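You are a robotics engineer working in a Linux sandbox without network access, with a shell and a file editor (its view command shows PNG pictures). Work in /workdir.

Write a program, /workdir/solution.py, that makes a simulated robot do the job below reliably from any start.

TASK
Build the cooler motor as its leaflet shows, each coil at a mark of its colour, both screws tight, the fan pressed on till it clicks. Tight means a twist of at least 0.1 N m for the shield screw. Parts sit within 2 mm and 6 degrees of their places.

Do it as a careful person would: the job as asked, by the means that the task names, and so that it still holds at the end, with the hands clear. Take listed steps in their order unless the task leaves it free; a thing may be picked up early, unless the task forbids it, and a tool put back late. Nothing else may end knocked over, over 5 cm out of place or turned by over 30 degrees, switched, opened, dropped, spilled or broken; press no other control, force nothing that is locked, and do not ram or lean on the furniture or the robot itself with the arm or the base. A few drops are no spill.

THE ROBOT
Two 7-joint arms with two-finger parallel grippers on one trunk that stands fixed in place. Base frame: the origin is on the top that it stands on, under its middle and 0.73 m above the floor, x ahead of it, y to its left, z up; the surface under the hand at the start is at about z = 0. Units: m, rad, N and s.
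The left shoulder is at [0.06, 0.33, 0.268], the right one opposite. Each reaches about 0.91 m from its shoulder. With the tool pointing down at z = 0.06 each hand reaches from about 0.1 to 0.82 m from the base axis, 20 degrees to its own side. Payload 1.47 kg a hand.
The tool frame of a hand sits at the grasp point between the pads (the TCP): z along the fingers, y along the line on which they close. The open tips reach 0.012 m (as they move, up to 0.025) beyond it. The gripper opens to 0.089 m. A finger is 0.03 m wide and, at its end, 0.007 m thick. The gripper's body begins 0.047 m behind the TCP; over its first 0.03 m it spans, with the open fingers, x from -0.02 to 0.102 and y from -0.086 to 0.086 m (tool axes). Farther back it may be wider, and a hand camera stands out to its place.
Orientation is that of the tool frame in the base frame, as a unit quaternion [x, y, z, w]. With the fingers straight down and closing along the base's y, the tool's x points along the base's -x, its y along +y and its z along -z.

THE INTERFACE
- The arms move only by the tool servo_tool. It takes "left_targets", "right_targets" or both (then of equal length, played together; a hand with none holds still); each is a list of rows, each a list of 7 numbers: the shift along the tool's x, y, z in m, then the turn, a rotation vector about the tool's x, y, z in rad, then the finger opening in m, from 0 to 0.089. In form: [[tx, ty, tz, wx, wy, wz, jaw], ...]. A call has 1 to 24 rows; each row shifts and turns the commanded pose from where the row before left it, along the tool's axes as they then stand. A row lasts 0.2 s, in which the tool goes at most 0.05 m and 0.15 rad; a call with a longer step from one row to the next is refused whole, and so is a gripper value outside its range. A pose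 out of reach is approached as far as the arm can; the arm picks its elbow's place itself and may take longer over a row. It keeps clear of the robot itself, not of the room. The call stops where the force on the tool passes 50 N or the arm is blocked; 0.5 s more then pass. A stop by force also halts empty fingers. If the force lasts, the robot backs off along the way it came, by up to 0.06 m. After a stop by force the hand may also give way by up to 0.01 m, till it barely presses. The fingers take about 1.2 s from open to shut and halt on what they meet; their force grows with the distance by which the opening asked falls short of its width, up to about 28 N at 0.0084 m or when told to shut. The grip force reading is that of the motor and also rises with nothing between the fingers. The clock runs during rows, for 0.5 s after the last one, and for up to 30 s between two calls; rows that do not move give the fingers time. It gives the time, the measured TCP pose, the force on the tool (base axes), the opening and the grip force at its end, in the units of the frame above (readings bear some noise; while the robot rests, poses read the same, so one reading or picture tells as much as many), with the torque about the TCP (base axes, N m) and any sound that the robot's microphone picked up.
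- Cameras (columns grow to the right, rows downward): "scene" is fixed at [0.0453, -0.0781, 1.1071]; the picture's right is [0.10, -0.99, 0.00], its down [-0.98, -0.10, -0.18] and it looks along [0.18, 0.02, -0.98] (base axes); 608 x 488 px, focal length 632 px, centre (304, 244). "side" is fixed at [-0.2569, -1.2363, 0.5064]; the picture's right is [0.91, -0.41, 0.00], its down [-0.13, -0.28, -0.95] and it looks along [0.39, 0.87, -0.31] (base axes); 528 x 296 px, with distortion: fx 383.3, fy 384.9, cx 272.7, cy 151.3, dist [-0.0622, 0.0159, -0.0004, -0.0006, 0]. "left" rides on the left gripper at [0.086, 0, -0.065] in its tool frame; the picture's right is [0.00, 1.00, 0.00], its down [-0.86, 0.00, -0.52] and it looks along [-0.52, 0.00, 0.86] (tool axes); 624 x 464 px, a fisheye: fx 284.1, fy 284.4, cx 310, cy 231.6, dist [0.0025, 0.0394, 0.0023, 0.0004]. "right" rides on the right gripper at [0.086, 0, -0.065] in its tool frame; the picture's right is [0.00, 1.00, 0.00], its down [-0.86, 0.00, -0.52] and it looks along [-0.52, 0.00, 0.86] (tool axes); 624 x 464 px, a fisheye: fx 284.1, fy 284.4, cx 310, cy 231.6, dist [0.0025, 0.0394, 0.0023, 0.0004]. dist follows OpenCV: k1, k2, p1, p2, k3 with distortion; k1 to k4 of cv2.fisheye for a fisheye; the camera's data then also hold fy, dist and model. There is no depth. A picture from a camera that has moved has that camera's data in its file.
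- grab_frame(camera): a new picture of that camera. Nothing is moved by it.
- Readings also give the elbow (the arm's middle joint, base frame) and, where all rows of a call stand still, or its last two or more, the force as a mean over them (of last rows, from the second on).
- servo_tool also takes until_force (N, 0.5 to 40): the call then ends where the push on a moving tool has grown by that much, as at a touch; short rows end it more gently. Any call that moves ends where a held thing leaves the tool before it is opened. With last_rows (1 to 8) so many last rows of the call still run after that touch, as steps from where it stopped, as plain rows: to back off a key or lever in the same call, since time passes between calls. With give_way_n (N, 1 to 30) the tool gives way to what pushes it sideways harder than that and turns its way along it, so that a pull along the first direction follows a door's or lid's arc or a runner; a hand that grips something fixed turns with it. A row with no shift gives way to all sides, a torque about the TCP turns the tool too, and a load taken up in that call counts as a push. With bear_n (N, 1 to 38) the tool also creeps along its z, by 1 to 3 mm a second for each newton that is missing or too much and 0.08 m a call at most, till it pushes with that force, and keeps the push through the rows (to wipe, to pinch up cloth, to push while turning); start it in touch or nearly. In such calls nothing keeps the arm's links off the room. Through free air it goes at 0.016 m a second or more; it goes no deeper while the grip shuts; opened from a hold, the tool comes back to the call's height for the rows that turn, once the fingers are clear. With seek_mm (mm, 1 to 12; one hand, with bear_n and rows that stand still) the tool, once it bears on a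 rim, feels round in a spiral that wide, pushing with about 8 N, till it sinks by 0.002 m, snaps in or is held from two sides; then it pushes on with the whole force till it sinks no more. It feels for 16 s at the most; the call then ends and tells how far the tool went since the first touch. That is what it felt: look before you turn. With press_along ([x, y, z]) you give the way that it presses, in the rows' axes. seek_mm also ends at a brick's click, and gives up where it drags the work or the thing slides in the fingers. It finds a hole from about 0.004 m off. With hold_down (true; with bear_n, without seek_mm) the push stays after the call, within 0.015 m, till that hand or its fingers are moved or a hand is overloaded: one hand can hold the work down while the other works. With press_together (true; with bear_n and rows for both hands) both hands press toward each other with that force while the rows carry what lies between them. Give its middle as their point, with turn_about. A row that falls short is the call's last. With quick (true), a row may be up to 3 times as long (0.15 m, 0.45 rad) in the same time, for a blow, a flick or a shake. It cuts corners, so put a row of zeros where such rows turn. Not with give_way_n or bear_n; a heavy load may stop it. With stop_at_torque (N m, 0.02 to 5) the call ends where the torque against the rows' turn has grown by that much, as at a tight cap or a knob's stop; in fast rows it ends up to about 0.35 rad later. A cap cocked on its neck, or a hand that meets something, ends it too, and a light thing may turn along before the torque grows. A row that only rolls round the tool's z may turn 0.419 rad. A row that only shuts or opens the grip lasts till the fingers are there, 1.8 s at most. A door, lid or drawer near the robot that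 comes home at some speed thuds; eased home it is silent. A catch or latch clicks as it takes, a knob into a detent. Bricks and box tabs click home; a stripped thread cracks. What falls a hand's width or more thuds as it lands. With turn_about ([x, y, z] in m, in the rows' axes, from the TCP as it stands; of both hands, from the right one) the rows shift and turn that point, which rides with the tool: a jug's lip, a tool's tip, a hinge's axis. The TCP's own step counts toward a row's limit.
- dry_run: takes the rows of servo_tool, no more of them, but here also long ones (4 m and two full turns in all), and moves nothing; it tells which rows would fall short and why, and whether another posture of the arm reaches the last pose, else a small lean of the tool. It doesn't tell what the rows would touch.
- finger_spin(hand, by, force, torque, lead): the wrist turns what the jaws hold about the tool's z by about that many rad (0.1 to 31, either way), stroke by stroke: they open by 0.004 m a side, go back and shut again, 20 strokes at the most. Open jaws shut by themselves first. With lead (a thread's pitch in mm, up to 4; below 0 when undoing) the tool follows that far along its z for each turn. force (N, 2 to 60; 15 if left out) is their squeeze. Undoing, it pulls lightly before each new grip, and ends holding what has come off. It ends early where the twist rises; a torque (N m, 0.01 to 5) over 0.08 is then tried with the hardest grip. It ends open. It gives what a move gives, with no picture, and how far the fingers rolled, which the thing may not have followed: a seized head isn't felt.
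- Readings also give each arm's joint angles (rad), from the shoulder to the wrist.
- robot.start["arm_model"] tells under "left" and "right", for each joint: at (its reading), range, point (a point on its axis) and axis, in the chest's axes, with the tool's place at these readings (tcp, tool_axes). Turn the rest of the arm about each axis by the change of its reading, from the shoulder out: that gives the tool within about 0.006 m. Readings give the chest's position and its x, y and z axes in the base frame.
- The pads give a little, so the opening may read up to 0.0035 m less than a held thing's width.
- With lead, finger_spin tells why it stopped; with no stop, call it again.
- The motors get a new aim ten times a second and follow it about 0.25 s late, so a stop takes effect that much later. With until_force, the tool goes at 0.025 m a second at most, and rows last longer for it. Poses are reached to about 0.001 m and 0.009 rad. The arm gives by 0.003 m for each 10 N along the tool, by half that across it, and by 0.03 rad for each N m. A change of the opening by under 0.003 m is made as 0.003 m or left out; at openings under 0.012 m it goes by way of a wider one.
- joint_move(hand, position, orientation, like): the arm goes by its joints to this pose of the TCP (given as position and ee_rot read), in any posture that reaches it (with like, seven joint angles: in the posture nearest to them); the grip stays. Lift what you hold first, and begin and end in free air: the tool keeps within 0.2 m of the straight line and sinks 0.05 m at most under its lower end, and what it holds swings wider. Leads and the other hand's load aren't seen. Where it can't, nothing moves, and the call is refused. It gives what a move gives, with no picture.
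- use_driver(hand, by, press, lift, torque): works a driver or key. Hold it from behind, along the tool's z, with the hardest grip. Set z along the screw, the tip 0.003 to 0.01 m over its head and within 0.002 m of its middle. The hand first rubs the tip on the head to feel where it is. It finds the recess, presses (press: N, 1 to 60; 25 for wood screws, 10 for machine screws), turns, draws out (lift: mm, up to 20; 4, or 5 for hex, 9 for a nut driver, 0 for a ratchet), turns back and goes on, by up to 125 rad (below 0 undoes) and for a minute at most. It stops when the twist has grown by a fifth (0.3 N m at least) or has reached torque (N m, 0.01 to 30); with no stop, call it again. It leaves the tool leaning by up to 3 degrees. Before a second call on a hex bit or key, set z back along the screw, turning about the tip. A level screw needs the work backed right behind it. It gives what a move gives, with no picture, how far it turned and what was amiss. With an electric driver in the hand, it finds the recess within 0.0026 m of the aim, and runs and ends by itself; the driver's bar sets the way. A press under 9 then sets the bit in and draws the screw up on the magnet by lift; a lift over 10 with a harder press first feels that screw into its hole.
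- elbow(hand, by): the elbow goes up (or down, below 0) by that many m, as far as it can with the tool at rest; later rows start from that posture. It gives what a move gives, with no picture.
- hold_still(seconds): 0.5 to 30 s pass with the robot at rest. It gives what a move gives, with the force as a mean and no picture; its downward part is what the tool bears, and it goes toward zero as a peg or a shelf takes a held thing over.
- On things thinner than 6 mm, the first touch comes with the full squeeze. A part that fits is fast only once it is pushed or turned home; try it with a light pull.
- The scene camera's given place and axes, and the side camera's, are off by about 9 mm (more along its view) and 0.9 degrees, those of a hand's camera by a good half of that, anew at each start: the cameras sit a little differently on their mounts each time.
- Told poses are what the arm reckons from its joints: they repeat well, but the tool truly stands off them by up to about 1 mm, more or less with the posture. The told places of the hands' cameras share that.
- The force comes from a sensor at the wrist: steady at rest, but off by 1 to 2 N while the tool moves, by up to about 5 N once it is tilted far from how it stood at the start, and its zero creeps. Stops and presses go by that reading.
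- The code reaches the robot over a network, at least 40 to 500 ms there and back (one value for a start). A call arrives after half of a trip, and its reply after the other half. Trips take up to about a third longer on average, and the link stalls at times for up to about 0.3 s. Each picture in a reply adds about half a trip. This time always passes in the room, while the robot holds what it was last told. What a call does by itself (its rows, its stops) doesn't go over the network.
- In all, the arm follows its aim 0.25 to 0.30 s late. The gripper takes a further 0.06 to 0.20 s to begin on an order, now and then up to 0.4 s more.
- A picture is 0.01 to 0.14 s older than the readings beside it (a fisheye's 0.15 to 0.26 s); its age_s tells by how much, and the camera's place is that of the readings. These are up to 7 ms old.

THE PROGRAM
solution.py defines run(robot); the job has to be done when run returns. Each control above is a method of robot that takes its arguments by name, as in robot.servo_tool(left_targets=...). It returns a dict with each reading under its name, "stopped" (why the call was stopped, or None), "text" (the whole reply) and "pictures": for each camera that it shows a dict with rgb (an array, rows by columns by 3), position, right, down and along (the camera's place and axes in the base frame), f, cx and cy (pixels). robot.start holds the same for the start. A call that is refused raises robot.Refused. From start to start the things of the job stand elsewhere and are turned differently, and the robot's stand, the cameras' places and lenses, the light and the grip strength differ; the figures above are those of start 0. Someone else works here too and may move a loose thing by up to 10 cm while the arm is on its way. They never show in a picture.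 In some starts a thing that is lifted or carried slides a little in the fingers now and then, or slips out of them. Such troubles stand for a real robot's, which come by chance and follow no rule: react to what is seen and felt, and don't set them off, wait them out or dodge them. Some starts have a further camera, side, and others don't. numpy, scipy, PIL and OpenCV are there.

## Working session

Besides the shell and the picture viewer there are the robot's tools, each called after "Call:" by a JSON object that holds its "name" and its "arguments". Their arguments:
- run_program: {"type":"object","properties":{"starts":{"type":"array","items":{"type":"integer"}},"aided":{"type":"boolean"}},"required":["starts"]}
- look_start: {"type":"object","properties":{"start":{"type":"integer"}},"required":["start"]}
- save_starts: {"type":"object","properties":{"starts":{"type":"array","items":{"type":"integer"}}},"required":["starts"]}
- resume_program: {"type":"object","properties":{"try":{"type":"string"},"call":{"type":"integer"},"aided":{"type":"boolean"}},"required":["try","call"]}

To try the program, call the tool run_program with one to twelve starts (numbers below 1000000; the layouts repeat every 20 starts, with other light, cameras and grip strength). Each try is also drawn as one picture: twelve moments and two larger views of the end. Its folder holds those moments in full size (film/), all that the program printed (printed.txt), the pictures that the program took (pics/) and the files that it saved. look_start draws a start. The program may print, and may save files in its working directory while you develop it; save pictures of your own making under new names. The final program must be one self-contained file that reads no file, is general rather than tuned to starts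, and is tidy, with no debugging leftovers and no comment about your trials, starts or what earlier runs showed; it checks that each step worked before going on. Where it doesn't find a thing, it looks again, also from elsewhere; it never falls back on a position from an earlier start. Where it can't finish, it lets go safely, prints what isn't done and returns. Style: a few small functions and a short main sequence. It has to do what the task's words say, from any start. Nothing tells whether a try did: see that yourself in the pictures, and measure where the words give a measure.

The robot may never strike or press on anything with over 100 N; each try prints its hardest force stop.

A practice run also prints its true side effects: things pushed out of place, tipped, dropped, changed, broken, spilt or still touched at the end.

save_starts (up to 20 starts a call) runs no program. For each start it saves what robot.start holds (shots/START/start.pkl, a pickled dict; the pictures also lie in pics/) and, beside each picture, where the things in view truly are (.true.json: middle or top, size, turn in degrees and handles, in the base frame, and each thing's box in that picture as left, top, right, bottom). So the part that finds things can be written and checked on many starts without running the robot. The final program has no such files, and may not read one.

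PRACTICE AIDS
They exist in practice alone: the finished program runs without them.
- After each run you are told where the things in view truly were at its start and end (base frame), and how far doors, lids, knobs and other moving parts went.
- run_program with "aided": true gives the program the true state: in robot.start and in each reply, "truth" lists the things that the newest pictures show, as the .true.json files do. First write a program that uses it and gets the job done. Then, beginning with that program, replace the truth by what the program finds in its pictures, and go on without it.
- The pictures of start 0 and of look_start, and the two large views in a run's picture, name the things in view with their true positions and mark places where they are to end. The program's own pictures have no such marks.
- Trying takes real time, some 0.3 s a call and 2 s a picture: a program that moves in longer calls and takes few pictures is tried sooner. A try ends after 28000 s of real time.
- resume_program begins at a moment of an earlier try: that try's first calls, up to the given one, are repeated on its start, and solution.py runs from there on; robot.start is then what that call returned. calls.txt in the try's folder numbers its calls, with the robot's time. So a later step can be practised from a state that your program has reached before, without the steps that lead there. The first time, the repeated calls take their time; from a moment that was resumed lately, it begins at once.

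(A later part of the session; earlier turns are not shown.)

```bash
cd /workdir && cat src/d_arm.py src/e_bench.py
```

```text
# ---------------------------------------------------------------- the arms

OPEN, SPARE, LONGEST_STRETCH = 0.089, 0.007, 0.635
HOPS = [turn("z", angle)[:2, 0] * radius for radius, step in ((0, 360), (0.0012, 60), (0.0023, 36)) for angle in turns(step)]


class Trouble(Exception):
    """A step did not go as planned and has to be tried anew."""


@dataclass(eq=False)
class Hold:
    tool: np.ndarray  # in the thing's frame
    width: float
    cost: float
    opening: float  # on the way to the thing


def tool_down(place, camera_heading, pitch=0.0):
    """Fingers down, the camera on the side of that heading; pitch swings the fingers toward the camera's side."""
    return shift(*place) @ turn("z", camera_heading) @ turn("x", 180) @ turn("y", pitch)


class Arm:
    """One arm: `tool` is where it stands, `aim` where it was told to, `grasp` the held thing's pose in the tool."""

    def __init__(self, robot, side):
        self.robot, self.side = robot, side
        model, chest = robot.start["arm_model"][side], np.array(robot.start["chest position"])
        self.zero, self.limits = np.array(model["at"]), np.array(model["range"])
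        self.axes, self.pivots = unit(np.array(model["axis"])), np.array(model["point"]) + chest
        self.zero_tool = pose(Rotation.from_matrix(np.array(model["tool_axes"]).T).as_matrix(), model["tcp"] + chest)
        self.base = self.pivots[0] * (1, 1, 0)
        self.offset, self.mounts, self.held, self.grasp = np.zeros(6), [], None, None
        self.parked = self.clicked = self.halted = False
        self.read(robot.start)
        self.aim, self.jaw = self.tool, OPEN

    def read(self, reply):
        self.tool = pose(Rotation.from_quat(reply[f"{self.side}_ee_rot"]).as_matrix(), reply[f"{self.side}_position"])
        self.gap, self.angles = reply[f"{self.side}_finger_gap"], np.array(reply[f"{self.side}_joint angles"])
        self.push = reply[f"{self.side}_ft_force"][2]
        self.clicked |= bool(re.search("heard:.*(snap|click)", reply["text"]))
        if self.held:
            self.held.at = self.tool @ self.grasp
            if self.gap < 0.003 or "left the tool" in (reply["stopped"] or ""):
                lost, self.held, self.aim = self.held, None, self.tool
                lost.score = 0.0
                raise Trouble(f"the {lost.kind.name} slipped out")
        return reply

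    def view(self, picture, links):
        """The view for a picture just taken; the camera's told place is steadier than the tool's."""
        self.mounts.append(inverse(self.tool) @ told_pose(picture))
        mount = np.mean(self.mounts, axis=0)
        self.mount = pose(Rotation.from_matrix(mount[:3, :3]).as_matrix(), mount[:3, 3])
        return View(picture, told_pose(picture) @ inverse(self.mount), self.gap, self.offset, links)

    def unmasked(self, view):
        """The same view with the held thing left in it."""
        return View(view.picture, view.tool, self.gap, self.offset)

    def outline(self):
        """Points of the gripper and its load, in the tool frame."""
        hand = gripper_skin(round(max(self.gap, self.jaw) / MM))
        return np.r_[hand, carried(self.grasp, self.held.kind.corners)] if self.held else hand

    def links(self, with_hand):
        pivots = self.chain(self.angles[None])[1][0]
        hand = [tube(pivots[4], self.tool[:3, 3], 110)] if with_hand else []
        return [tube(pivots[1], pivots[3], 65), tube(pivots[3], pivots[4], 65)] + hand

    def chain(self, angles):
        """For rows of joint angles: the tool poses, a point on each joint's axis, and these axes."""
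        at, pivots, axes = np.tile(np.eye(4), (len(angles), 1, 1)), [], []
        for pivot, axis, change in zip(self.pivots, self.axes, (angles - self.zero).T):
            pivots.append(at[:, :3, :3] @ pivot + at[:, :3, 3])
            axes.append(at[:, :3, :3] @ axis)
            joint = np.tile(np.eye(4), (len(angles), 1, 1))
            joint[:, :3, :3] = Rotation.from_rotvec(change[:, None] * axis).as_matrix()
            joint[:, :3, 3] = pivot - joint[:, :3, :3] @ pivot
            at = at @ joint
        return at @ self.zero_tool, np.stack(pivots, 1), np.stack(axes, 1)

    def postures(self, tools):
        """Joint angles for each tool pose, and how awkward they are (infinite where out of reach)."""
        tools = np.array(tools)
        wrists = tools[:, :3, 3] - 0.25 * tools[:, :3, 2] - self.base
        angles = np.tile([0, 0.2, 0, 1.4, 0, 1.2, 0], (len(tools), 1))
        angles[:, 0] = np.arctan2(wrists[:, 1], wrists[:, 0]) * self.axes[0, 2]
        at, _, axes = self.chain(angles)
        angles[:, 6] = np.arctan2((np.cross(at[:, :3, 0], tools[:, :3, 0]) * axes[:, 6]).sum(1),
                                  (at[:, :3, 0] * tools[:, :3, 0]).sum(1))
        ease, bounded = np.array([1, 1, 0.15, 1, 1, 1, 1]), [1, 3, 5]
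        for _ in range(25):
            at, pivots, axes = self.chain(angles)
            turning = Rotation.from_matrix(tools[:, :3, :3] @ at[:, :3, :3].transpose(0, 2, 1)).as_rotvec()
            error = np.c_[tools[:, :3, 3] - at[:, :3, 3], 0.3 * turning]
            rates = np.concatenate([np.cross(axes, at[:, None, :3, 3] - pivots), 0.3 * axes], 2) * ease[:, None]
            step = (rates @ np.linalg.solve(rates.transpose(0, 2, 1) @ rates + 1e-4 * np.eye(6), error[..., None]))[..., 0]
            angles += ease * step / np.maximum(1, 2 * np.abs(step).max(1, keepdims=True))
            angles[:, bounded] = np.clip(angles[:, bounded], *(self.limits[bounded] + (0.08, -0.08)).T)
        angles = (angles + np.pi) % (2 * np.pi) - np.pi
        spare = np.minimum(angles - self.limits[:, 0], self.limits[:, 1] - angles)
        stretch = np.linalg.norm(pivots[:, 4] - pivots[:, 1], axis=1)
        cost = (np.abs(angles[:, 2]) + 0.3 * np.abs(angles[:, 4]) + 3 * np.maximum(0.4 - spare, 0).sum(1)
                + 30 * np.maximum(stretch - 0.6, 0) + 0.05 * np.abs(angles[:, 6]))
        reached = (np.linalg.norm(error, axis=1) < 0.001) & (spare.min(1) > 0.07) & (stretch < LONGEST_STRETCH)
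        return angles, np.where(reached, cost, np.inf)

    def own_leeway(self, tools, gap):
        """For each pose: how far the fingers keep outside of what the robot forbids round this arm's column."""
        tips = [(0, y, finger_reach(gap) - 0.007) for y in both(gap / 2 + 0.002)]
        knuckles = [(0, y, -0.029) for y in both(gap / 4 + 0.056)]
        return np.min([level_distance(tools, points, self.base + (x, 0, 0)) - radius
                       for points, radius in ((tips, 0.086), (knuckles, 0.066)) for x in (0.017, 0, -0.026)], axis=0)

    def short_of(self, tool):
        return length(step_between(self.tool, tool) * (1, 1, 1, 0.1, 0.1, 0.1))

    def jump(self, tool, angles):
        """Goes there by the joints; False if the robot finds no way."""
        try:
            reply = self.read(self.robot.joint_move(
                hand=self.side, position=tool[:3, 3].tolist(), like=np.clip(angles, *self.limits.T).tolist(),
                orientation=Rotation.from_matrix(tool[:3, :3]).as_quat().tolist()))
        except self.robot.Refused:
            return False
        arrived = self.short_of(tool) < 0.004
        self.aim, self.parked = tool if arrived else self.tool, False
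        if "force" in (reply["stopped"] or ""):
            raise Trouble(f"the {self.side} arm met something")
        return arrived

    def rows(self, rows, **options):
        targets = [[*map(float, row), float(self.jaw)] for row in rows]
        return self.read(self.robot.servo_tool(**{f"{self.side}_targets": targets}, **options))

    def feel(self, tool, force=3, pace=0.0012):
        """Goes there in a straight line at `pace` m a row till it meets that force; gives the way left."""
        whole = step_between(self.aim, tool)
        count = int(max(length(whole[:3]) / pace, length(whole[3:]) / 0.14)) + 1
        way = [nudged(self.aim, whole * index / count) for index in range(count + 1)]
        for first in range(0, count, 24):
            part = way[first:first + 25]
            stopped = self.rows([step_between(np.eye(4), inverse(a) @ b) for a, b in zip(part, part[1:])],
                                **{"until_force": force} if force else {})["stopped"]
            self.aim, self.parked = part[-1], False
            if stopped:
                along = unit(whole[:3] + 1e-9)
                on_line = shift(*along * (along @ (self.tool - self.aim)[:3, 3])) @ self.aim
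                self.aim = on_line if "row's line" in stopped else self.tool
                break
        self.halted = bool(stopped)
        if not stopped and self.short_of(self.aim) > 0.002:
            self.aim = self.tool
        return self.short_of(tool)

    def slide(self, tool, force=None):
        """Goes there in a straight line that should be free."""
        if self.feel(tool, force, pace=0.025) > 0.004 and (self.halted or self.feel(tool, force, pace=0.025) > 0.004):
            raise Trouble(f"the {self.side} hand was held up")

    def hop_down(self, enough, force=3):
        """Touches down here and round about, without dragging anything along, till the tool gets lower than
        `enough`; True if it did, else it ends where it got lowest."""
        def touch(aside):
            self.feel(shift(*aside, self.tool[2, 3] + 0.003 - start[2, 3]) @ start, force=None, pace=0.004)
            self.feel(shift(z=enough - 0.003 - self.aim[2, 3]) @ self.aim, force)
            note("hop", (aside * 1e3).round(1), round((self.tool[2, 3] - enough) * 1e3, 1))
            return self.tool[2, 3]

        start, heights = self.aim, []
        for aside in HOPS:
            heights.append(touch(aside))
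            if heights[-1] < enough:
                return True
        return touch(HOPS[np.argmin(heights)]) < enough

    def rise(self, height):
        self.feel(shift(z=height) @ self.aim, force=None, pace=0.02)

    def grip(self, opening):
        if opening != self.jaw:
            self.jaw = min(opening, OPEN)
            self.rows([np.zeros(6)])

    def hold(self):
        return Hold(inverse(self.grasp), self.gap, 0, self.gap + SPARE + 0.001)

    def release(self):
        self.held = None
        self.grip(self.hold().opening)

    def bear(self, way, force, **options):
        """Presses along a way in base axes."""
        reply = self.rows([np.zeros(6)] * 8, bear_n=force, press_along=(way @ self.tool[:3, :3]).tolist(), **options)
        self.aim = self.tool
        return reply


# ---------------------------------------------------------------- what is known of the bench

KINDS = (HOUSING, SHIELD, BLOCK, DRIVER, FAN, RED_COIL, YELLOW_COIL, ROTOR, RAIL, BEARING, WASHER, SPACER,
         SLINGER, SCREW)
SURE = 0.25  # the likeness from which a thing counts as seen
DEBUG = False


def best_views(views, place, radius, count):
    """The views that show most of what lies round a place, from nearest by."""
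    def poorness(view):
        shown = view.shows(place + level_shifts(0.6 * radius, 3)).mean()
        return (length(view.eye - place) ** 2 + 4 * radius ** 2) / (view.eye[2] * shown ** 2 + 1e-9)
    return [view for view in sorted(views, key=poorness)[:count] if poorness(view) < 100]


def square(place, reach):
    return [(middle - reach, middle + reach) for middle in place[:2]]


class Bench:
    """The arms and the things seen so far. A thing with a score of 0 has gone from its place."""

    def __init__(self, robot):
        self.robot, self.arms = robot, [Arm(robot, side) for side in ("left", "right")]
        self.stands = [Thing(POST, np.eye(4), 1)] + [Thing(COLUMN, shift(*arm.base), 1) for arm in self.arms]
        self.things, self.mistakes, self.area = [], [], ((-0.02, 0.72), (-0.6, 0.3))
        self.wall = 0.68  # how far ahead the hands may go
        self.marks = {RED_COIL: [], YELLOW_COIL: []}
        self.unchecked = None  # the arm, the part and the hold of a part that was let go over its seat

    def other(self, arm):
        return self.arms[1 - self.arms.index(arm)]

    def look(self, arm, reply=None):
        reply = reply or self.robot.grab_frame(camera=arm.side)
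        load = [solid.placed(arm.held.at) for solid in arm.held.kind.solids] if arm.held else []
        return arm.view(reply["pictures"][arm.side], load + arm.links(False) + self.other(arm).links(True))

    def of(self, kind):
        return [thing for thing in self.things if thing.kind is kind]

    def near(self, place, reach, but=None):
        return [thing for thing in self.stands + self.things
                if thing is not but and thing.score and length(thing.place[:2] - place[:2]) < thing.kind.radius + reach]

    def room(self, tool, points, but=None):
        """How far these points of the tool keep off all things."""
        points = carried(tool, points)
        return min([0.03, self.wall - points[:, 0].max()]
                   + [clearance(thing.kind.solids, thing.at, points) for thing in self.near(tool[:3, 3], 0.25, but)])

    def floors(self, kind, place):
        """The heights on which a thing of that kind could rest about there."""
        supports = [thing for thing in self.near(place, 0.01) if thing.fitted or thing.kind in (RAIL, BLOCK)]
        if kind.radius > 0.03 or not supports:
            return {0.0, PEG_HEIGHT} if kind in (WASHER, BEARING) and not self.of(RAIL) else {0.0}
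        rays = unit(level_shifts(0.005, 3) - (0, 0, 1))
        depths = [cast(thing.kind.solids, thing.at, place * (1, 1, 0) + (0, 0, 1), rays)[0] for thing in supports]
        return set(np.maximum(1 - np.min(depths, axis=0), 0).round(3).tolist())

    def locate(self, kind, views, place, reach, but=None):
        """The likeliest thing of that kind near a place, if any. Colours tell where it is, edges how it lies."""
        views = best_views(views, place, kind.radius, 3)
        hiding, guesses, found = self.near(place, 0.08, but), [], []
        floors = self.floors(kind, place) if views else ()
        if kind is SCREW:
            screws = [screw_near(views, place, floor, max(reach, 0.01), hiding) for floor in floors]
            return max(screws, key=lambda screw: screw.score, default=None)
        for floor, stance in product(floors, range(len(kind.stances))):
            poses = best_poses(kind, kind.poses(place, floor, stance), views[:2], reach, hiding)
            unlike = [at for at in poses if length(step_between(poses[0], at)[3:]) > 0.7]
            guesses += [(likeness(kind, at, views[:2], hiding), at) for at in [poses[0], *unlike[:1]]]
        guesses.sort(key=lambda guess: -guess[0])
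        for score, at in guesses[:4]:
            if score > max(0.3 * SURE, guesses[0][0] - 0.25):
                tilt = 2 if kind is ROTOR and at[2, 2] < 0.99 else 0.01  # it may lean on something
                for _ in range(3 if kind in (DRIVER, RAIL) else 1):
                    at, explained = refine(kind, at, views[:2], (4, 4, 0.01, tilt, tilt, 10), hiding)
                thing = Thing(kind, at, likeness(kind, at, views, hiding))
                found.append((max(explained, 1) * (thing.score + 0.2), thing))
                if DEBUG: print("      ", kind.name, at[:3, 3].round(3), round(heading(at[:3, 0])), at[2].round(1)[:3], round(score, 2), round(thing.score, 2), round(explained))
        return max(found, key=lambda pair: pair[0], default=(0, None))[1]

    def taken(self, found):
        """Whether a known thing is where this one seems to be."""
        return any(clearance(thing.kind.solids, thing.at, found.place[None]) < 0
                   or clearance(thing.kind.solids, thing.at, carried(found.at, found.kind.corners)) < -0.3 * found.kind.radius
                   or (thing.kind.key == found.kind.key and apart(thing.at, found.at) < 0.8 * found.kind.radius)
                   for thing in self.near(found.place, 0.05))

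    def merit(self, thing):
        """A find's score, which counts less in an unusual stance, and for a screw right beside other things:
        their edges look like one."""
        unusual = abs(thing.at[2, 2] - thing.kind.stances[0][0][2, 2]) > 0.5
        crowded = thing.kind is SCREW and max(1 - self.room(thing.at, np.zeros((1, 3)), thing) / 0.015, 0)
        return thing.score / (1 + unusual + 2 * crowded)

    def search(self, kinds, views, area, on_top=False):
        """Adds what the views show of the things that are not yet known; with `on_top`, also on other things.
        A thing that has toppled may hide its telltale colour, so any unexplained spot is tried in the end."""
        for kind, colour in [(kind, kind.key) for kind in kinds] + [(kind, "other") for kind in kinds if kind.radius < 0.06]:
            missing = kind.count - len(self.of(kind))
            if not missing:
                continue
            hiding = [thing for thing in self.near(np.zeros(3), np.inf)
                      if not (thing.kind is RAIL and kind in (WASHER, BEARING))
                      and not (on_top and thing.kind in (RAIL, BLOCK, HOUSING, SHIELD) and colour != "other")]
            places, found = hints(kind, colour, views, area, hiding), []
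            for place in places[:missing + 9]:
                if sum(self.merit(thing) > 1.8 * SURE for thing in found) < missing:
                    thing = self.locate(kind, views, place, 0.075 if kind is DRIVER else 0.5 * kind.radius)
                    if thing and not self.taken(thing) and all(apart(thing.at, other.at) > 0.003 for other in found):
                        thing.score *= 0.7 ** sum(old.kind is kind and apart(old.at, thing.at) < 0.01 for old in self.mistakes)
                        found.append(thing)
            note(kind.name, colour, len(places), [(*t.place[:2].round(3).tolist(), round(t.score, 2)) for t in found])
            for thing in sorted(found, key=self.merit, reverse=True):
                inside = all(low < value < high for value, (low, high) in zip(thing.place, area))
                if inside and thing.score > SURE and len(self.of(kind)) < kind.count and not self.taken(thing):
                    self.things.append(thing)

    def place_leaflet(self, views):
        self.search([LEAFLET], views, ((0.3, 0.85), self.area[1]))
        for leaflet in self.of(LEAFLET):
            leaflet.at = leaflet_pose(leaflet.at, views)
            self.wall = leaflet.place[0] + 0.1  # it stands with its back to the wall

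    def track(self, thing, views, freedom):
        """The pose in these views of the motor's leading part, or None where the newest does not show it about there."""
        kind, hiding = self.seen_as(thing, 0.12)
        turned = best_poses(kind, [thing.at @ turn("z", angle) for angle in range(-15, 16, 3)], views, 0.005, hiding)[0]
        starts = [thing.at, turned] if length(step_between(thing.at, turned) * (8, 8, 0, 0, 0, 1)) > 0.03 else [thing.at]
        at = best_fit(kind, starts, views, freedom, hiding)
        voted = best_poses(kind, [at], views[-1:], 0.015, hiding)[0]
        scores = [likeness(kind, guess, views[-1:], hiding) for guess in (at, voted)]
        note("track", kind.name, np.round(scores, 2), (step_between(thing.at, at) * (1e3, 1e3, 1e3, 57, 57, 57)).round(1),
             round(apart(at, voted) * 1e3, 1), len(starts))
        return at if scores[0] > 0.4 * SURE and (apart(at, voted) < 0.004 or scores[0] > 0.85 * scores[1]) else None

    def seen_as(self, lead, reach):
        """The shape that the motor shows with this leading part, and the things round it that may hide some of it."""
        hiding = self.near(lead.place, reach, lead)
        if lead.kind is HOUSING:
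            return HOUSING, hiding
        return CLOSED, [thing for thing in hiding if not (thing.fitted and thing.kind in (HOUSING, SCREW))]

    def confirm(self, thing, views):
        """Measures a loose thing afresh from near by."""
        found = self.locate(thing.kind, views, thing.place, 0.012, thing)
        hiding = self.near(thing.place, 0.08, thing)
        if not found or found.score < 0.8 * SURE or likeness(thing.kind, found.at, views[-1:], hiding) < 0.4 * SURE:
            self.lose(thing)
            raise Trouble(f"the {thing.kind.name} is not where it was")
        at = thing.kind.nearest_twin(found.at, thing.at)
        step, thing.at, thing.score = step_between(thing.at, at), at, found.score
        note("confirm", thing.kind.name, round(found.score, 2), (step * (1e3, 1e3, 1e3, 57, 57, 57)).round(1))
        if length(step[3:]) > 0.4:
            raise Trouble(f"the {thing.kind.name} lies otherwise than it seemed")

    def lose(self, thing):
        thing.score, thing.fitted = 0.0, False
        self.mistakes.append(Thing(thing.kind, thing.at))

    def part(self, kind):
        return next((thing for thing in self.of(kind) if thing.fitted), None)

    @property
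    def lead(self):
        """The part by which the motor is best seen."""
        return self.part(SHIELD) or self.part(HOUSING)

    @property
    def motor(self):
        """The motor's pose on the bench's top."""
        return shift(z=-self.lead.place[2]) @ self.lead.at

    def move_motor(self, change):
        for thing in self.things:
            if thing.fitted:
                thing.at = change @ thing.at

    def track_motor(self, views):
        """Follows the motor, which stands loose."""
        lead = self.lead
        at = self.track(lead, views, (2, 2, 1 if len(views) > 1 else 0.1, 0.01, 0.01, 3))
        moved = at is None
        if moved:
            at = self.whereabouts(lead, views[-1:])
        self.move_motor(shift(z=lead.place[2] - at[2, 3]) @ at @ inverse(lead.at))
        if moved:
            raise Trouble("the motor is not where it was")

    def whereabouts(self, lead, views):
        """The pose of the motor's leading part after the motor has been moved."""
        kind, hiding = self.seen_as(lead, 0.25)
        hiding = [thing for thing in hiding if not thing.fitted]
        at = best_poses(kind, [lead.at @ turn("z", angle) for angle in range(-90, 90, 6)], views, 0.11, hiding)[0]
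        at = refine(kind, at, views, (4, 4, 0.1, 0.01, 0.01, 8), hiding)[0]
        return at if likeness(kind, at, views, hiding) > 0.5 * SURE else lead.at


def note(*words):
    print("   ", *words)
```

```bash
cd /workdir && cat src/f_moves.py
```

```text
# ---------------------------------------------------------------- getting about

SAFE_HEIGHT, FOREARM = 0.12, 0.055


def raised(tool, outline, height=SAFE_HEIGHT):
    """The pose, lifted till the outline is that high."""
    return shift(z=max(height - (outline @ tool[2, :3]).min() - tool[2, 3], 0)) @ tool


def forearm_room(bench, arm, postures):
    """How far the forearm's middle keeps off the tall things in these postures, up to what it needs."""
    pivots = arm.chain(np.array(postures))[1]
    line = np.linspace(pivots[:, 3], pivots[:, 4], 10).reshape(-1, 3)
    return min(clearance(thing.kind.solids, thing.at, line, FOREARM) for thing in bench.of(LEAFLET) + bench.stands[:1])


def leeway(bench, arm, tools, gap):
    """For each pose: how far it keeps outside of what the robot forbids round the columns of its arms."""
    body = [(0, 0, 0), (0.07, 0, -0.08), (0, 0, -0.25)]
    return np.minimum(arm.own_leeway(tools, gap), level_distance(tools, body, bench.other(arm).base) - 0.215)


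def best_tool(bench, arm, tools, gap, load=(), but=None, extra=0.0, margin=0.0003):
    """(cost, index) of the handiest of these poses that the arm reaches from above, its fingers `gap` apart,
    carrying the points `load`, and with that margin between the hand and all things."""
    tools, hand = np.array(tools), gripper_skin(round(gap / MM))
    outline, spare = np.array([*hand, *load]), leeway(bench, arm, tools, gap)
    lowest = (hand @ tools[:, 2, :3].T).min(0) + tools[:, 2, 3]
    usable = np.flatnonzero((tools[:, 2, 2] < -0.5) & (np.abs(tools[:, 2, 1]) < 0.24) & (lowest > -0.0015) & (spare > 0))
    best = np.inf, None
    if not len(usable):
        return best
    angles, costs = arm.postures([*tools[usable], *(raised(tool, outline) for tool in tools[usable])])
    low, high = np.split(angles, 2)
    costs = costs.reshape(2, -1).sum(0) + (extra + 10 * np.abs(tools[:, 2, 1]) + 300 * np.maximum(0.008 - spare, 0))[usable]
    costs[np.abs(low - high).max(1) > 1.5] = np.inf
    for row in np.argsort(costs):
        if costs[row] >= best[0]:
            break
        room = bench.room(tools[usable[row]], hand, but)
        if room > margin and forearm_room(bench, arm, [low[row], high[row]]) >= FOREARM:
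            best = min(best, (costs[row] + 0.004 / (room + 0.001), usable[row]))
    return best


def way_is_free(bench, arm, stops):
    """Whether the arm keeps clear of all things, or as clear as at its ends, as the joints go evenly through these postures."""
    outline, ends = arm.outline()[::3], np.array(stops)[[0, -1]]
    margin = min(0.012, *(bench.room(tool, outline, arm.held) - 0.002 for tool in arm.chain(ends)[0]))
    postures = np.concatenate([np.linspace(a, b, 14)[1:-1] for a, b in zip(stops, stops[1:])])
    return forearm_room(bench, arm, postures) > forearm_room(bench, arm, ends) - 0.005 and all(
        carried(tool, outline)[:, 2].min() > 0.05 and bench.room(tool, outline, arm.held) > margin
        for tool in arm.chain(postures)[0])


def lift(arm, height=SAFE_HEIGHT):
    """Raises the hand; close to its own column, which bulges, it draws back from that as well."""
    way = raised(arm.aim, arm.outline(), height)[2, 3] - arm.aim[2, 3]
    if way > 0.003:
        back = np.clip(0.02 - 5 * arm.own_leeway(arm.aim[None], arm.gap)[0], 0, 0.5 * way)
        arm.feel(shift(*back * unit((arm.aim[:3, 3] - arm.base)[:2]), way) @ arm.aim, force=None, pace=0.02)


def leap(bench, arm, tool):
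    """Takes the hand to a pose by the joints, if need be by way of a higher one; False if there is no such way."""
    for share, height in ((None, 0), (1, 0.17), (0.85, 0.22), (0.7, 0.3), (1.2, 0.3)):
        tools = [tool]
        if share:
            middle = arm.chain((arm.angles + arm.postures(tools)[0]) / 2)[0][0]
            middle[:2, 3] = arm.base[:2] + share * (middle[:2, 3] - arm.base[:2])
            tools.insert(0, raised(middle, arm.outline(), height))
        angles, costs = arm.postures(tools)
        if np.isfinite(costs).all() and way_is_free(bench, arm, [arm.angles, *angles]) and all(map(arm.jump, tools, angles)):
            return True
    return False


def line_is_free(bench, arm, start, end):
    """Whether the tool can go evenly from the one pose to the other."""
    tools = np.array([nudged(start, step_between(start, end) * share) for share in np.linspace(0, 1, 5)])
    angles, costs = arm.postures(tools)
    return (np.isfinite(costs).all() and np.abs(np.diff(angles, axis=0)).max() < 1 and way_is_free(bench, arm, angles)
            and leeway(bench, arm, tools[1:], arm.gap).min() > 0)


def gate(bench, arm, tool):
    """A roomier pose from which a straight way leads to this one, or else the pose itself."""
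    ways = (np.array([x, y * arm.base[1], 0.25]) - tool[:3, 3] for x, y in ((0.32, 0.6), (0.36, 1), (0.3, 0), (0.2, 1.7), (0, 1.7)))
    gates = (shift(*way * 0.18 / max(length(way), 0.18)) @ tool for way in ways)
    return next((gate for gate in gates if line_is_free(bench, arm, tool, gate)), tool)


def swing(bench, arm, tool):
    """Lifts the hand and takes it to a pose in free air. Out of a tight spot, and into one, it goes in a straight line."""
    lift(arm)
    for height in (SAFE_HEIGHT, 0.25, None):
        if leap(bench, arm, tool):
            return
        if line_is_free(bench, arm, arm.aim, tool) or leap(bench, arm, gate(bench, arm, tool)):
            return arm.slide(tool)
        if height:
            lift(arm, height)
            arm.feel(gate(bench, arm, arm.aim), force=None, pace=0.025)
    raise Trouble(f"the {arm.side} arm finds no way")


def park(bench, arm):
    """Takes the hand high up and out to its own side."""
    if not arm.parked:
        y = min(1.7 * arm.base[1], bench.area[1][1] + 0.05)
        swing(bench, arm, tool_down((0.32 if abs(y) < 0.5 else 0.24, y, 0.42), np.sign(y) * 30))
        arm.parked = True


def travel(bench, arm, tool):
    park(bench, bench.other(arm))
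    swing(bench, arm, tool)


def look_over(bench, arm, tool, place):
    """Takes the hand above a pose, its camera as nearly over the place as still shows it; gives the view."""
    def shown(tool):
        camera = tool @ arm.mount
        rays = unit(place + level_shifts(0.005, 2) - camera[:3, 3])
        return (rays @ camera[:3, 2]).mean() > 0.84 and cast(gripper(round(arm.gap / MM))[:-1], tool, camera[:3, 3], rays)[1].max() < 0

    outline = arm.outline()
    high = raised(tool, outline, max(SAFE_HEIGHT, place[2] + 0.05))
    aside = (place - (high @ arm.mount)[:3, 3]) * (1, 1, 0)
    tools = np.array([shift(*aside * share) @ high @ shift(y=side) for side in (0, -0.02, 0.02) for share in (1, 0.7, 0.4, 0.2, 0)])
    (angles, costs), (plain, cost) = arm.postures(tools), arm.postures([high])
    good = (costs < cost + 0.5) & (np.abs(angles - plain).max(1) < 1) & (leeway(bench, arm, tools, arm.gap) > 0.004)
    travel(bench, arm, next((tool for tool, posture in zip(tools[good], angles[good]) if shown(tool) and bench.room(
        tool, outline, arm.held) > 0.015 and forearm_room(bench, arm, [posture]) >= FOREARM), high))
    return bench.look(arm)


def come_down(arm, tool):
    """Goes level to above the pose and warily down to it."""
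    arm.slide(shift(z=max(arm.aim[2, 3] - tool[2, 3], 0)) @ tool)
    arm.slide(tool, force=5)


def viewpoints(arm, place, distance, pitches):
    """Tool poses from which the camera looks at the place."""
    ahead = carried(arm.mount, (0, 0, distance))
    tools = [tool_down((0, 0, 0), angle, pitch) for pitch in pitches for angle in turns(30)]
    return [shift(*(place - carried(tool, ahead))) @ tool for tool in tools]


def look_at(bench, places, distance):
    """Views of these places, each by the arm that gets there best."""
    hand, rounds, views = gripper_skin(round(OPEN / MM)), [], []
    for x, y in dict.fromkeys(tuple(np.clip(place[:2], *np.transpose(bench.area))) for place in places):
        place, options = np.array([x, y, 0]), []
        for arm in bench.arms:
            if not arm.held:
                tools = [raised(tool, hand) for tool in viewpoints(arm, place, distance, (22, 5, 40))]
                cost, index = best_tool(bench, arm, tools, OPEN, extra=np.repeat((0, 1, 1), 12), margin=0.025)
                options.append((cost + 0.3 * arm.parked + length(place - arm.base), arm, tools[index or 0]))
        rounds.append(min(options, key=lambda option: option[0]))
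    for cost, arm, tool in sorted(rounds, key=lambda option: (option[1].parked, option[1].side)):
        if np.isfinite(cost):
            arm.grip(OPEN)
            try:
                travel(bench, arm, tool)
            except Trouble:
                continue
            views.append(bench.look(arm))
    return views


def grid(area, spacing):
    """Places that cover the area, row after row."""
    xs, ys = (low + (high - low) * (np.arange(count) + 0.5) / count
              for low, high in area for count in [round((high - low) / spacing)])
    return [np.array([x, y, 0.0]) for row, y in enumerate(ys) for x in xs[::-1 if row % 2 else 1]]


def calibrate(bench, arm):
    """Finds how the hand's camera truly sits, from the housing's marks seen from several sides."""
    housing, hand = bench.part(HOUSING), arm.outline()
    marks = [(turn("z", angle) @ shift(MARK_RADIUS, 0, 0.0212))[:3, 3] for angle in turns(45)]
    tools = [tool @ shift(y=aside) for distance in (0.2, 0.27) for aside in (0, 0.04, -0.04)
             for tool in viewpoints(arm, housing.place, distance, (0, 20, 35))]
    angles, costs = arm.postures(tools)
    usable = [index for index in np.flatnonzero((costs < costs.min() + 1.5) & (leeway(bench, arm, np.array(tools), OPEN) > 0))
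              if carried(tools[index], hand)[:, 2].min() > 0.11 and bench.room(tools[index], hand[::4]) > 0.025]
    traits = np.array([[*carried(inverse(tools[index]), housing.place) / 0.1, *tools[index][:2, 1]] for index in usable])
    chosen = [0]
    for _ in range(5):
        chosen.append(np.linalg.norm(traits[:, None] - traits[chosen], axis=2).min(1).argmax())
    views, seen = [], []
    for index in sorted((usable[number] for number in chosen), key=lambda index: angles[index, 6]):
        travel(bench, arm, tools[index])
        view = bench.look(arm)
        at = best_poses(HOUSING, [housing.at @ turn("z", angle) for angle in range(-12, 13, 4)], [view], 0.03)[0]
        for _ in range(2):
            at = refine(HOUSING, at, [view], (8, 8, 10, 1, 1, 4))[0]
        views.append(view)
        seen.append(view.project(carried(at, marks)))

    def errors(guess):
        arm.offset[:] = guess[:6]
        at = nudged(housing.at, np.r_[guess[6:8], 0, 0, 0, guess[8]])
        return np.r_[np.ravel([view.project(carried(at, marks)) for view in views]) - np.ravel(seen), 30 * guess[:6]]

    fit = least_squares(errors, np.zeros(9), loss="soft_l1", f_scale=0.5, x_scale=0.01)
    misfit = np.median(np.abs(errors(fit.x)))
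    note("calibrated", arm.side, fit.x.round(4), round(misfit, 2), np.abs(errors(fit.x)[:-6]).reshape(len(views), -1).mean(1).round(2))
    housing.at = nudged(housing.at, np.r_[fit.x[6:8], 0, 0, 0, fit.x[8]])
    if misfit > 1:
        raise Trouble(f"the {arm.side} camera's pictures disagree")
    return views


def persist(action, bench, *arguments, tries=3):
    """Repeats an action that runs into trouble, each time from a safe height."""
    for left in reversed(range(tries)):
        try:
            for arm in bench.arms:
                lift(arm)
            return action(bench, *arguments)
        except Trouble as trouble:
            print(f"{trouble}; trying again" if left else trouble)
            if not left:
                raise


def read_marks(bench, views):
    """Notes which of the housing's marks are red and which yellow."""
    for angle in turns(45):
        mark = (bench.motor @ turn("z", angle) @ shift(MARK_RADIUS, 0, MARK_HEIGHT))[None, None, :3, 3]
        kind = max(bench.marks, key=lambda kind: sum(view.votes(kind.key, view.pixels(mark)) for view in views))
        bench.marks[kind].append(angle)


def survey(bench):
    """Finds the housing, measures the cameras on it and looks over the bench around it."""
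    views = [bench.look(arm, bench.robot.start) for arm in bench.arms]
    bench.place_leaflet(views)
    bench.search([HOUSING], views, bench.area)
    if not bench.of(HOUSING):
        views = look_at(bench, grid(((0.2, 0.5), bench.area[1]), 0.3), 0.35)
        bench.place_leaflet(views)
        bench.search([HOUSING], views, bench.area)
    if not bench.of(HOUSING):
        raise Trouble("the housing is not to be seen")
    housing = bench.of(HOUSING)[0]
    housing.fitted = True
    bench.area = (-0.02, housing.place[0] + 0.3), (housing.place[1] - 0.56, housing.place[1] + 0.56)
    close = [view for arm in bench.arms for view in persist(calibrate, bench, arm)]
    read_marks(bench, close)
    bench.place_leaflet(views + close)
    views = close + look_at(bench, grid(bench.area, 0.23), 0.28)
    bench.place_leaflet(views)
    bench.search(KINDS, views, bench.area)


def find(bench, kind):
    """The loose things of a kind. Looks for what has gone from its place, in ever wider rounds."""
    for gone in [thing for thing in bench.things if not thing.score]:
        bench.things.remove(gone)
        known, middle = len(bench.things), gone.place * (1, 1, 0)
        for reach, spacing in ((0.1, 0.1), (0.22, 0.15)):
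            if len(bench.things) == known:
                views = look_at(bench, grid(square(middle, reach), spacing), 0.24)
                bench.search([gone.kind], views, square(middle, reach + 0.08), on_top=True)
        for thing in bench.things[known:]:
            thing.tried = gone.tried
    for spacing, distance in ((0.23, 0.3), (0.16, 0.22)):
        if all(thing.fitted for thing in bench.of(kind)):
            bench.search(KINDS, look_at(bench, grid(bench.area, spacing), distance), bench.area, on_top=spacing < 0.2)
    loose = [thing for thing in bench.of(kind) if not thing.fitted]
    if not loose:
        bench.mistakes.clear()
        raise Trouble(f"no {kind.name} is to be seen")
    return loose
```

```bash
cd /workdir && cat src/g_handling.py src/z_main.py
```

```text
# ---------------------------------------------------------------- taking things and laying them down

def holds(height, width, depth, headings=(0,), leans=(0,), offsets=(0,), cost=0.0, frame=UPRIGHT, spare=SPARE):
    """Ways to pinch a thing at a height on its axis; that point lies `depth` behind the fingertips and
    one of the `offsets` beside the pads' middle (mm, degrees)."""
    return [Hold(frame @ shift(z=height * MM) @ turn("z", angle) @ turn("x", 180) @ turn("y", lean)
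                 @ shift(offset * MM, 0, depth * MM - finger_reach(width * MM)), width * MM,
                 cost + min(abs(lean), 45) / 18 + abs(offset) / 14, min(width * MM + spare, OPEN))
            for angle, lean, offset in product(headings, leans, offsets)]


def corner_holds(height, width, headings=(0,)):
    """Holds by the lower corner of leaning fingers, or by the edge of upright ones."""
    return [hold for side, cost in ((1, 0.4), (-1, 0.9))
            for hold in holds(height, width, 2.5, headings, side * np.array((0, 12, 24, 35, 46)), [side * 11], cost)]


def far_holds(height, width):
    """Holds that get at a ring close to the arm's own column, which wide open fingers come nearer to."""
    return holds(height, width, 1, (0, 7), [-35], [-8.5], 1.5, spare=OPEN)


ANY_LEAN, ANY_OFFSET = (-90, -65, -45, -33, -20, 0, 20, 33, 45, 65, 90), (0, -11, 11)
COIL_HOLDS = holds(16.5, 16.8, 3.4, (90, 270), frame=shift(x=-0.0011))
HOLDS = {  # these serve to fit the thing
    WASHER: holds(0, 26, 3.5) + corner_holds(0, 26) + holds(0, 26, 1.2, cost=2),
    BEARING: holds(2, 26, 3.5) + corner_holds(2.5, 26),
    RED_COIL: COIL_HOLDS, YELLOW_COIL: COIL_HOLDS,
    ROTOR: holds(13, 10, 6, leans=range(-45, 46, 15)) + holds(36, 8, 3, leans=both(45), cost=2),
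    SPACER: holds(0, 16, 3.5) + corner_holds(1.5, 16),
    SHIELD: holds(10, 38, 3, turns(20, 180)) + corner_holds(11.5, 38, turns(60, 180)),
    SCREW: holds(10, 11, 3.3, leans=[-31], offsets=[11.3]),
    SLINGER: holds(0, 26, 2) + corner_holds(2, 26),
    FAN: holds(6, 24, 5, (0, 30)) + corner_holds(6, 24),
    DRIVER: holds(-14, 27.5, 10, leans=[90])}
COIL_SHIFTS = (holds(3, 26, 6, (90, 270), ANY_LEAN) + holds(3, 26, 6, (0, 180), ANY_LEAN, cost=1)
               + holds(0, 26, 3, turns(90), (-57, -33, 33, 57), both(10), cost=0.5)
               + holds(0, 40, 3, (0, 180), range(-135, 136, 15), cost=2, frame=turn("x", 90)))
SHIFTING_HOLDS = {  # these serve only to move it to a better spot
    RED_COIL: COIL_SHIFTS, YELLOW_COIL: COIL_SHIFTS,
    ROTOR: (holds(-20, 44, 8, leans=(-120, -90, -62, 62, 90, 120), cost=0.5)
            + holds(13, 10, 6, leans=(-90, -62, 62, 90), cost=1)),
    BEARING: far_holds(1.5, 26), SPACER: far_holds(1, 16), SLINGER: far_holds(2.3, 26),
    SCREW: (holds(10, 11, 4, leans=both(81), offsets=ANY_OFFSET)
            + holds(10, 11, 3, leans=(-111, -51, 51, 111), offsets=both(11), cost=0.5)
            + holds(-4, 6, 2.5, leans=(-135, -81, 81, 135), offsets=both(11), cost=1.5)
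            + holds(0, 24, 2, (0, 180), (-40, -20, 0, 20, 40), ANY_OFFSET, cost=3, frame=turn("x", 90))),
    DRIVER: holds(-14, 27.5, 10, leans=[-90]) + holds(-14, 27.5, 4, leans=(-115, -65, 65, 115), cost=2)}


def handiest(bench, arm, thing, poses, hold):
    """(cost, pose): the one of these poses of the thing, or of their twins, at which the arm best has that hold."""
    poses = [at @ twin for at in poses for twin in thing.kind.twins]
    tools = [at @ hold.tool for at in poses]
    again = [sum(np.abs(tool - tried).max() < 0.3 for tried in thing.tried) for tool in tools]
    load = carried(inverse(hold.tool), thing.kind.corners)
    cost, index = best_tool(bench, arm, tools, hold.opening, load, thing, extra=0.7 * np.array(again) ** 2)
    return cost, poses[index or 0]


def best_move(bench, thing, start, goals, choice):
    """(arm, hold, the twin of `start` to which the hold refers) for taking the thing to one of its goals,
    which are listed by arm; None if none of the holds in `choice` will do."""
    least, move = np.inf, None
    for hold, arm in product(sorted(choice, key=lambda hold: hold.cost), goals):
        if hold.cost + 0.3 < least:
            cost, twin = handiest(bench, arm, thing, [start], hold)
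            cost += hold.cost + 0.2 * arm.parked
            if cost < least:
                cost += handiest(bench, arm, thing, goals[arm], hold)[0]
            if cost < least:
                least, move = cost, (arm, hold, twin)
    note("move", thing.kind.name, round(least, 1), move and (move[0].side, round(move[1].cost, 1)))
    return move


def where_to(bench, arm, poses):
    """The handiest of these poses for the held thing; None if the arm has it at none of them."""
    cost, at = handiest(bench, arm, arm.held, poses, arm.hold())
    return at if np.isfinite(cost) else None


def track_held(arm, view, freedom=None):
    """Corrects the held thing's pose in the tool: it may have slid, and the driver may have swung between the pads."""
    freedom = freedom or ((0.3, 0.5, 1.5, 1, 3, 1) if arm.held.kind is DRIVER else (0.05, 0.4, 1, 0.3, 0.05, 1))
    at = refine(arm.held.kind, view.tool @ arm.grasp, [arm.unmasked(view)], freedom, axes=view.tool[:3, :3])[0]
    note("held", arm.held.kind.name, (step_between(arm.grasp, inverse(view.tool) @ at) * (1e3, 1e3, 1e3, 57, 57, 57)).round(1))
    arm.held.at, arm.grasp = at, inverse(view.tool) @ at


def close_on(arm, thing, hold):
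    arm.grip(0)
    note("gap", round(arm.gap * 1e3, 1), hold.width * 1e3)
    if not hold.width - 0.0045 < arm.gap < hold.width + 0.002:
        arm.grip(max(arm.gap, hold.width) + SPARE)
        raise Trouble(f"the fingers did not close on the {thing.kind.name} as they should")
    arm.held, arm.grasp = thing, inverse(hold.tool)
    arm.grasp[[0, 2], 3] = carried(inverse(arm.tool), thing.place)[[0, 2]]


def pick(bench, thing, arm, hold, twin):
    thing.at = twin
    thing.tried += (twin @ hold.tool,)
    arm.grip(hold.opening)
    views = [look_over(bench, arm, thing.at @ hold.tool, thing.place)]
    bench.confirm(thing, views)
    come_down(arm, raised(thing.at @ hold.tool, arm.outline(), thing.top + 0.02))
    bench.confirm(thing, views + [bench.look(arm)])
    tool = thing.at @ hold.tool
    if bench.room(tool, arm.outline(), thing) < 0:
        raise Trouble(f"there is no room for the fingers at the {thing.kind.name}")
    arm.slide(raised(tool, arm.outline(), thing.top + 0.008), force=4)
    if arm.feel(tool, pace=0.002) > 0.0025:
        raise Trouble(f"the fingers met something at the {thing.kind.name}")
    close_on(arm, thing, hold)
    lift(arm)


def lay_down(bench, arm, at):
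    """Sets the held thing on the bench in that pose."""
    thing = arm.held
    travel(bench, arm, raised(at @ inverse(arm.grasp), arm.outline()))
    track_held(arm, bench.look(arm))
    tool = at @ inverse(arm.grasp)
    arm.slide(raised(tool, arm.outline(), 0.06))
    arm.feel(shift(z=0.012) @ tool, pace=0.004)
    arm.feel(shift(z=-0.006) @ tool)
    if thing.kind.foot(thing.at) > 0.008:
        bench.stands.append(Thing(thing.kind, at, 1))
        raise Trouble(f"something is in the way of the {thing.kind.name}")
    arm.release()
    thing.at, thing.tried = at, ()
    lift(arm)


def free_poses(bench, thing, stance):
    """Spot by spot, the poses in which the thing would rest with room all round; first where both arms reach."""
    points = skin(thing.kind.solids, 0.015)
    for spot in sorted(grid(((0.15, 0.51), (-0.36, 0.36)), 0.06), key=lambda spot: length(spot - (0.33, 0, 0))):
        choice = thing.kind.poses(spot, 0, stance)
        poses = [at for at in choice[::len(choice) // 13 + 1] if bench.room(at, points, thing) > 0.028]
        if poses:
            yield poses


def set_aside(bench, arm):
    for stance in range(len(arm.held.kind.stances)):
        for poses in free_poses(bench, arm.held, stance):
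            at = where_to(bench, arm, poses)
            if at is not None:
                return lay_down(bench, arm, at)
    raise Trouble(f"there is no spot for the {arm.held.kind.name}")


def way_aside(bench, thing, goals=None):
    """(move, poses) that take a thing to a free spot, if possible so that one more move takes it to a goal,
    or at least sets it upright."""
    kind, choice = thing.kind, HOLDS[thing.kind] + SHIFTING_HOLDS.get(thing.kind, [])

    def ready(at):
        return not goals or best_move(bench, thing, at, goals, HOLDS[kind])

    def rightable(at):
        return not goals or best_move(bench, thing, at, dict.fromkeys(bench.arms, kind.poses(at[:3, 3])[::2]), choice)

    for stance, helps in ((0, ready), (min(kind.stance_of(thing.at), ON_ITS_SIDE), rightable)):
        for poses in islice(free_poses(bench, thing, stance), 0, 12, 3):
            if best_move(bench, thing, thing.at, dict.fromkeys(bench.arms, poses), choice):
                poses = list(filter(helps, poses))
                move = poses and best_move(bench, thing, thing.at, dict.fromkeys(bench.arms, poses), choice)
                if move:
                    return move, poses
    return None


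def hindrance(bench, place, way, but):
    """The loose thing near a place without which `way()` gives a way, if there is one."""
    for other in sorted(bench.near(place, 0.15, but), key=lambda other: length(other.place - place)):
        if other.kind in HOLDS and not other.fitted:
            score, other.score = other.score, 0.0
            found, other.score = way(), score
            if found:
                return other
    return None


def shift_over(bench, thing, goals):
    """Moves a thing to a better spot, or else what keeps the hands from it or from its goals."""
    def placeable():
        return any(np.isfinite(handiest(bench, arm, thing, goals[arm], hold)[0]) for arm in goals for hold in HOLDS[thing.kind])

    if placeable():
        moved, way = thing, way_aside(bench, thing, goals) or way_aside(bench, thing)
        if not way:
            moved = hindrance(bench, thing.place, lambda: way_aside(bench, thing), thing)
    else:
        moved, way = hindrance(bench, next(iter(goals.values()))[0][:3, 3], placeable, thing), None
    way = way or moved and way_aside(bench, moved)
    if not way:
        bench.lose(moved or thing)
        raise Trouble(f"neither hand gets at the {thing.kind.name} or its place")
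    (arm, hold, twin), poses = way
    pick(bench, moved, arm, hold, twin)
    at = where_to(bench, arm, poses)
    return set_aside(bench, arm) if at is None else lay_down(bench, arm, at)


def fetch(bench, kind, goals):
    """Takes a thing of that kind so that it can be brought to one of the goals; gives the arm that has it."""
    things = sorted(find(bench, kind), key=lambda thing: 0.1 * len(thing.tried) - bench.merit(thing))
    for _ in range(4):
        for thing in things:
            move = best_move(bench, thing, thing.at, goals, HOLDS[kind])
            if move:
                pick(bench, thing, *move)
                return move[0]
        shift_over(bench, things[0], goals)
    raise Trouble(f"the {kind.name} cannot be taken the right way")


def holder(bench):
    return next((arm for arm in bench.arms if arm.held), None)


# ---------------------------------------------------------------- the job

BEFORE_SCREWING = [Step(WASHER, 6, 9.4, drop=10.3), Step(BEARING, 11, 13.8, drop=1.2),
                   *[Step(kind, 30, 49.4, drop=7.5) for kind in (RED_COIL, YELLOW_COIL) for _ in range(4)],
                   Step(ROTOR, 49.2, 90.8), Step(SPACER, 48.5, 53.3, gap=13), Step(BEARING, 57, 61.3, gap=14),
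                   Step(SHIELD, 55, 68.2, gap=18, drags=0), *[Step(SCREW, 48, 59.3, drop=1.5, drags=8)] * 2]
AFTER_SCREWING = [Step(SLINGER, 71, 74.1, gap=14), Step(FAN, 87, 96)]


def screw_down(bench):
    home = persist(find, bench, DRIVER)[0].at
    try:
        for screw in bench.of(SCREW):
            screw.tried = ()
            persist(tighten, bench, screw, tries=8)
    finally:
        persist(return_driver, bench, home, tries=6)


def clear_away(bench):
    """Lays down what is still held and takes both hands out of the way."""
    for arm in bench.arms:
        if arm.held:
            set_aside(bench, arm)
    for arm in bench.arms:
        park(bench, arm)


def run(robot):
    bench = Bench(robot)
    jobs = ([("finding the parts", survey, 1, ())] + [(step.kind.name, fit, 8, [step]) for step in BEFORE_SCREWING]
            + [("tightening the screws", screw_down, 1, ())] + [(step.kind.name, fit, 8, [step]) for step in AFTER_SCREWING])
    with suppress(Trouble):
        while jobs:
            name, action, tries, arguments = jobs[0]
            note("=====", name)
            persist(action, bench, *arguments, tries=tries)
            jobs.pop(0)
    with suppress(Trouble):
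        persist(clear_away, bench)
    print("Not done: " + ", ".join(job[0] for job in jobs) if jobs else "The motor is built.")
```

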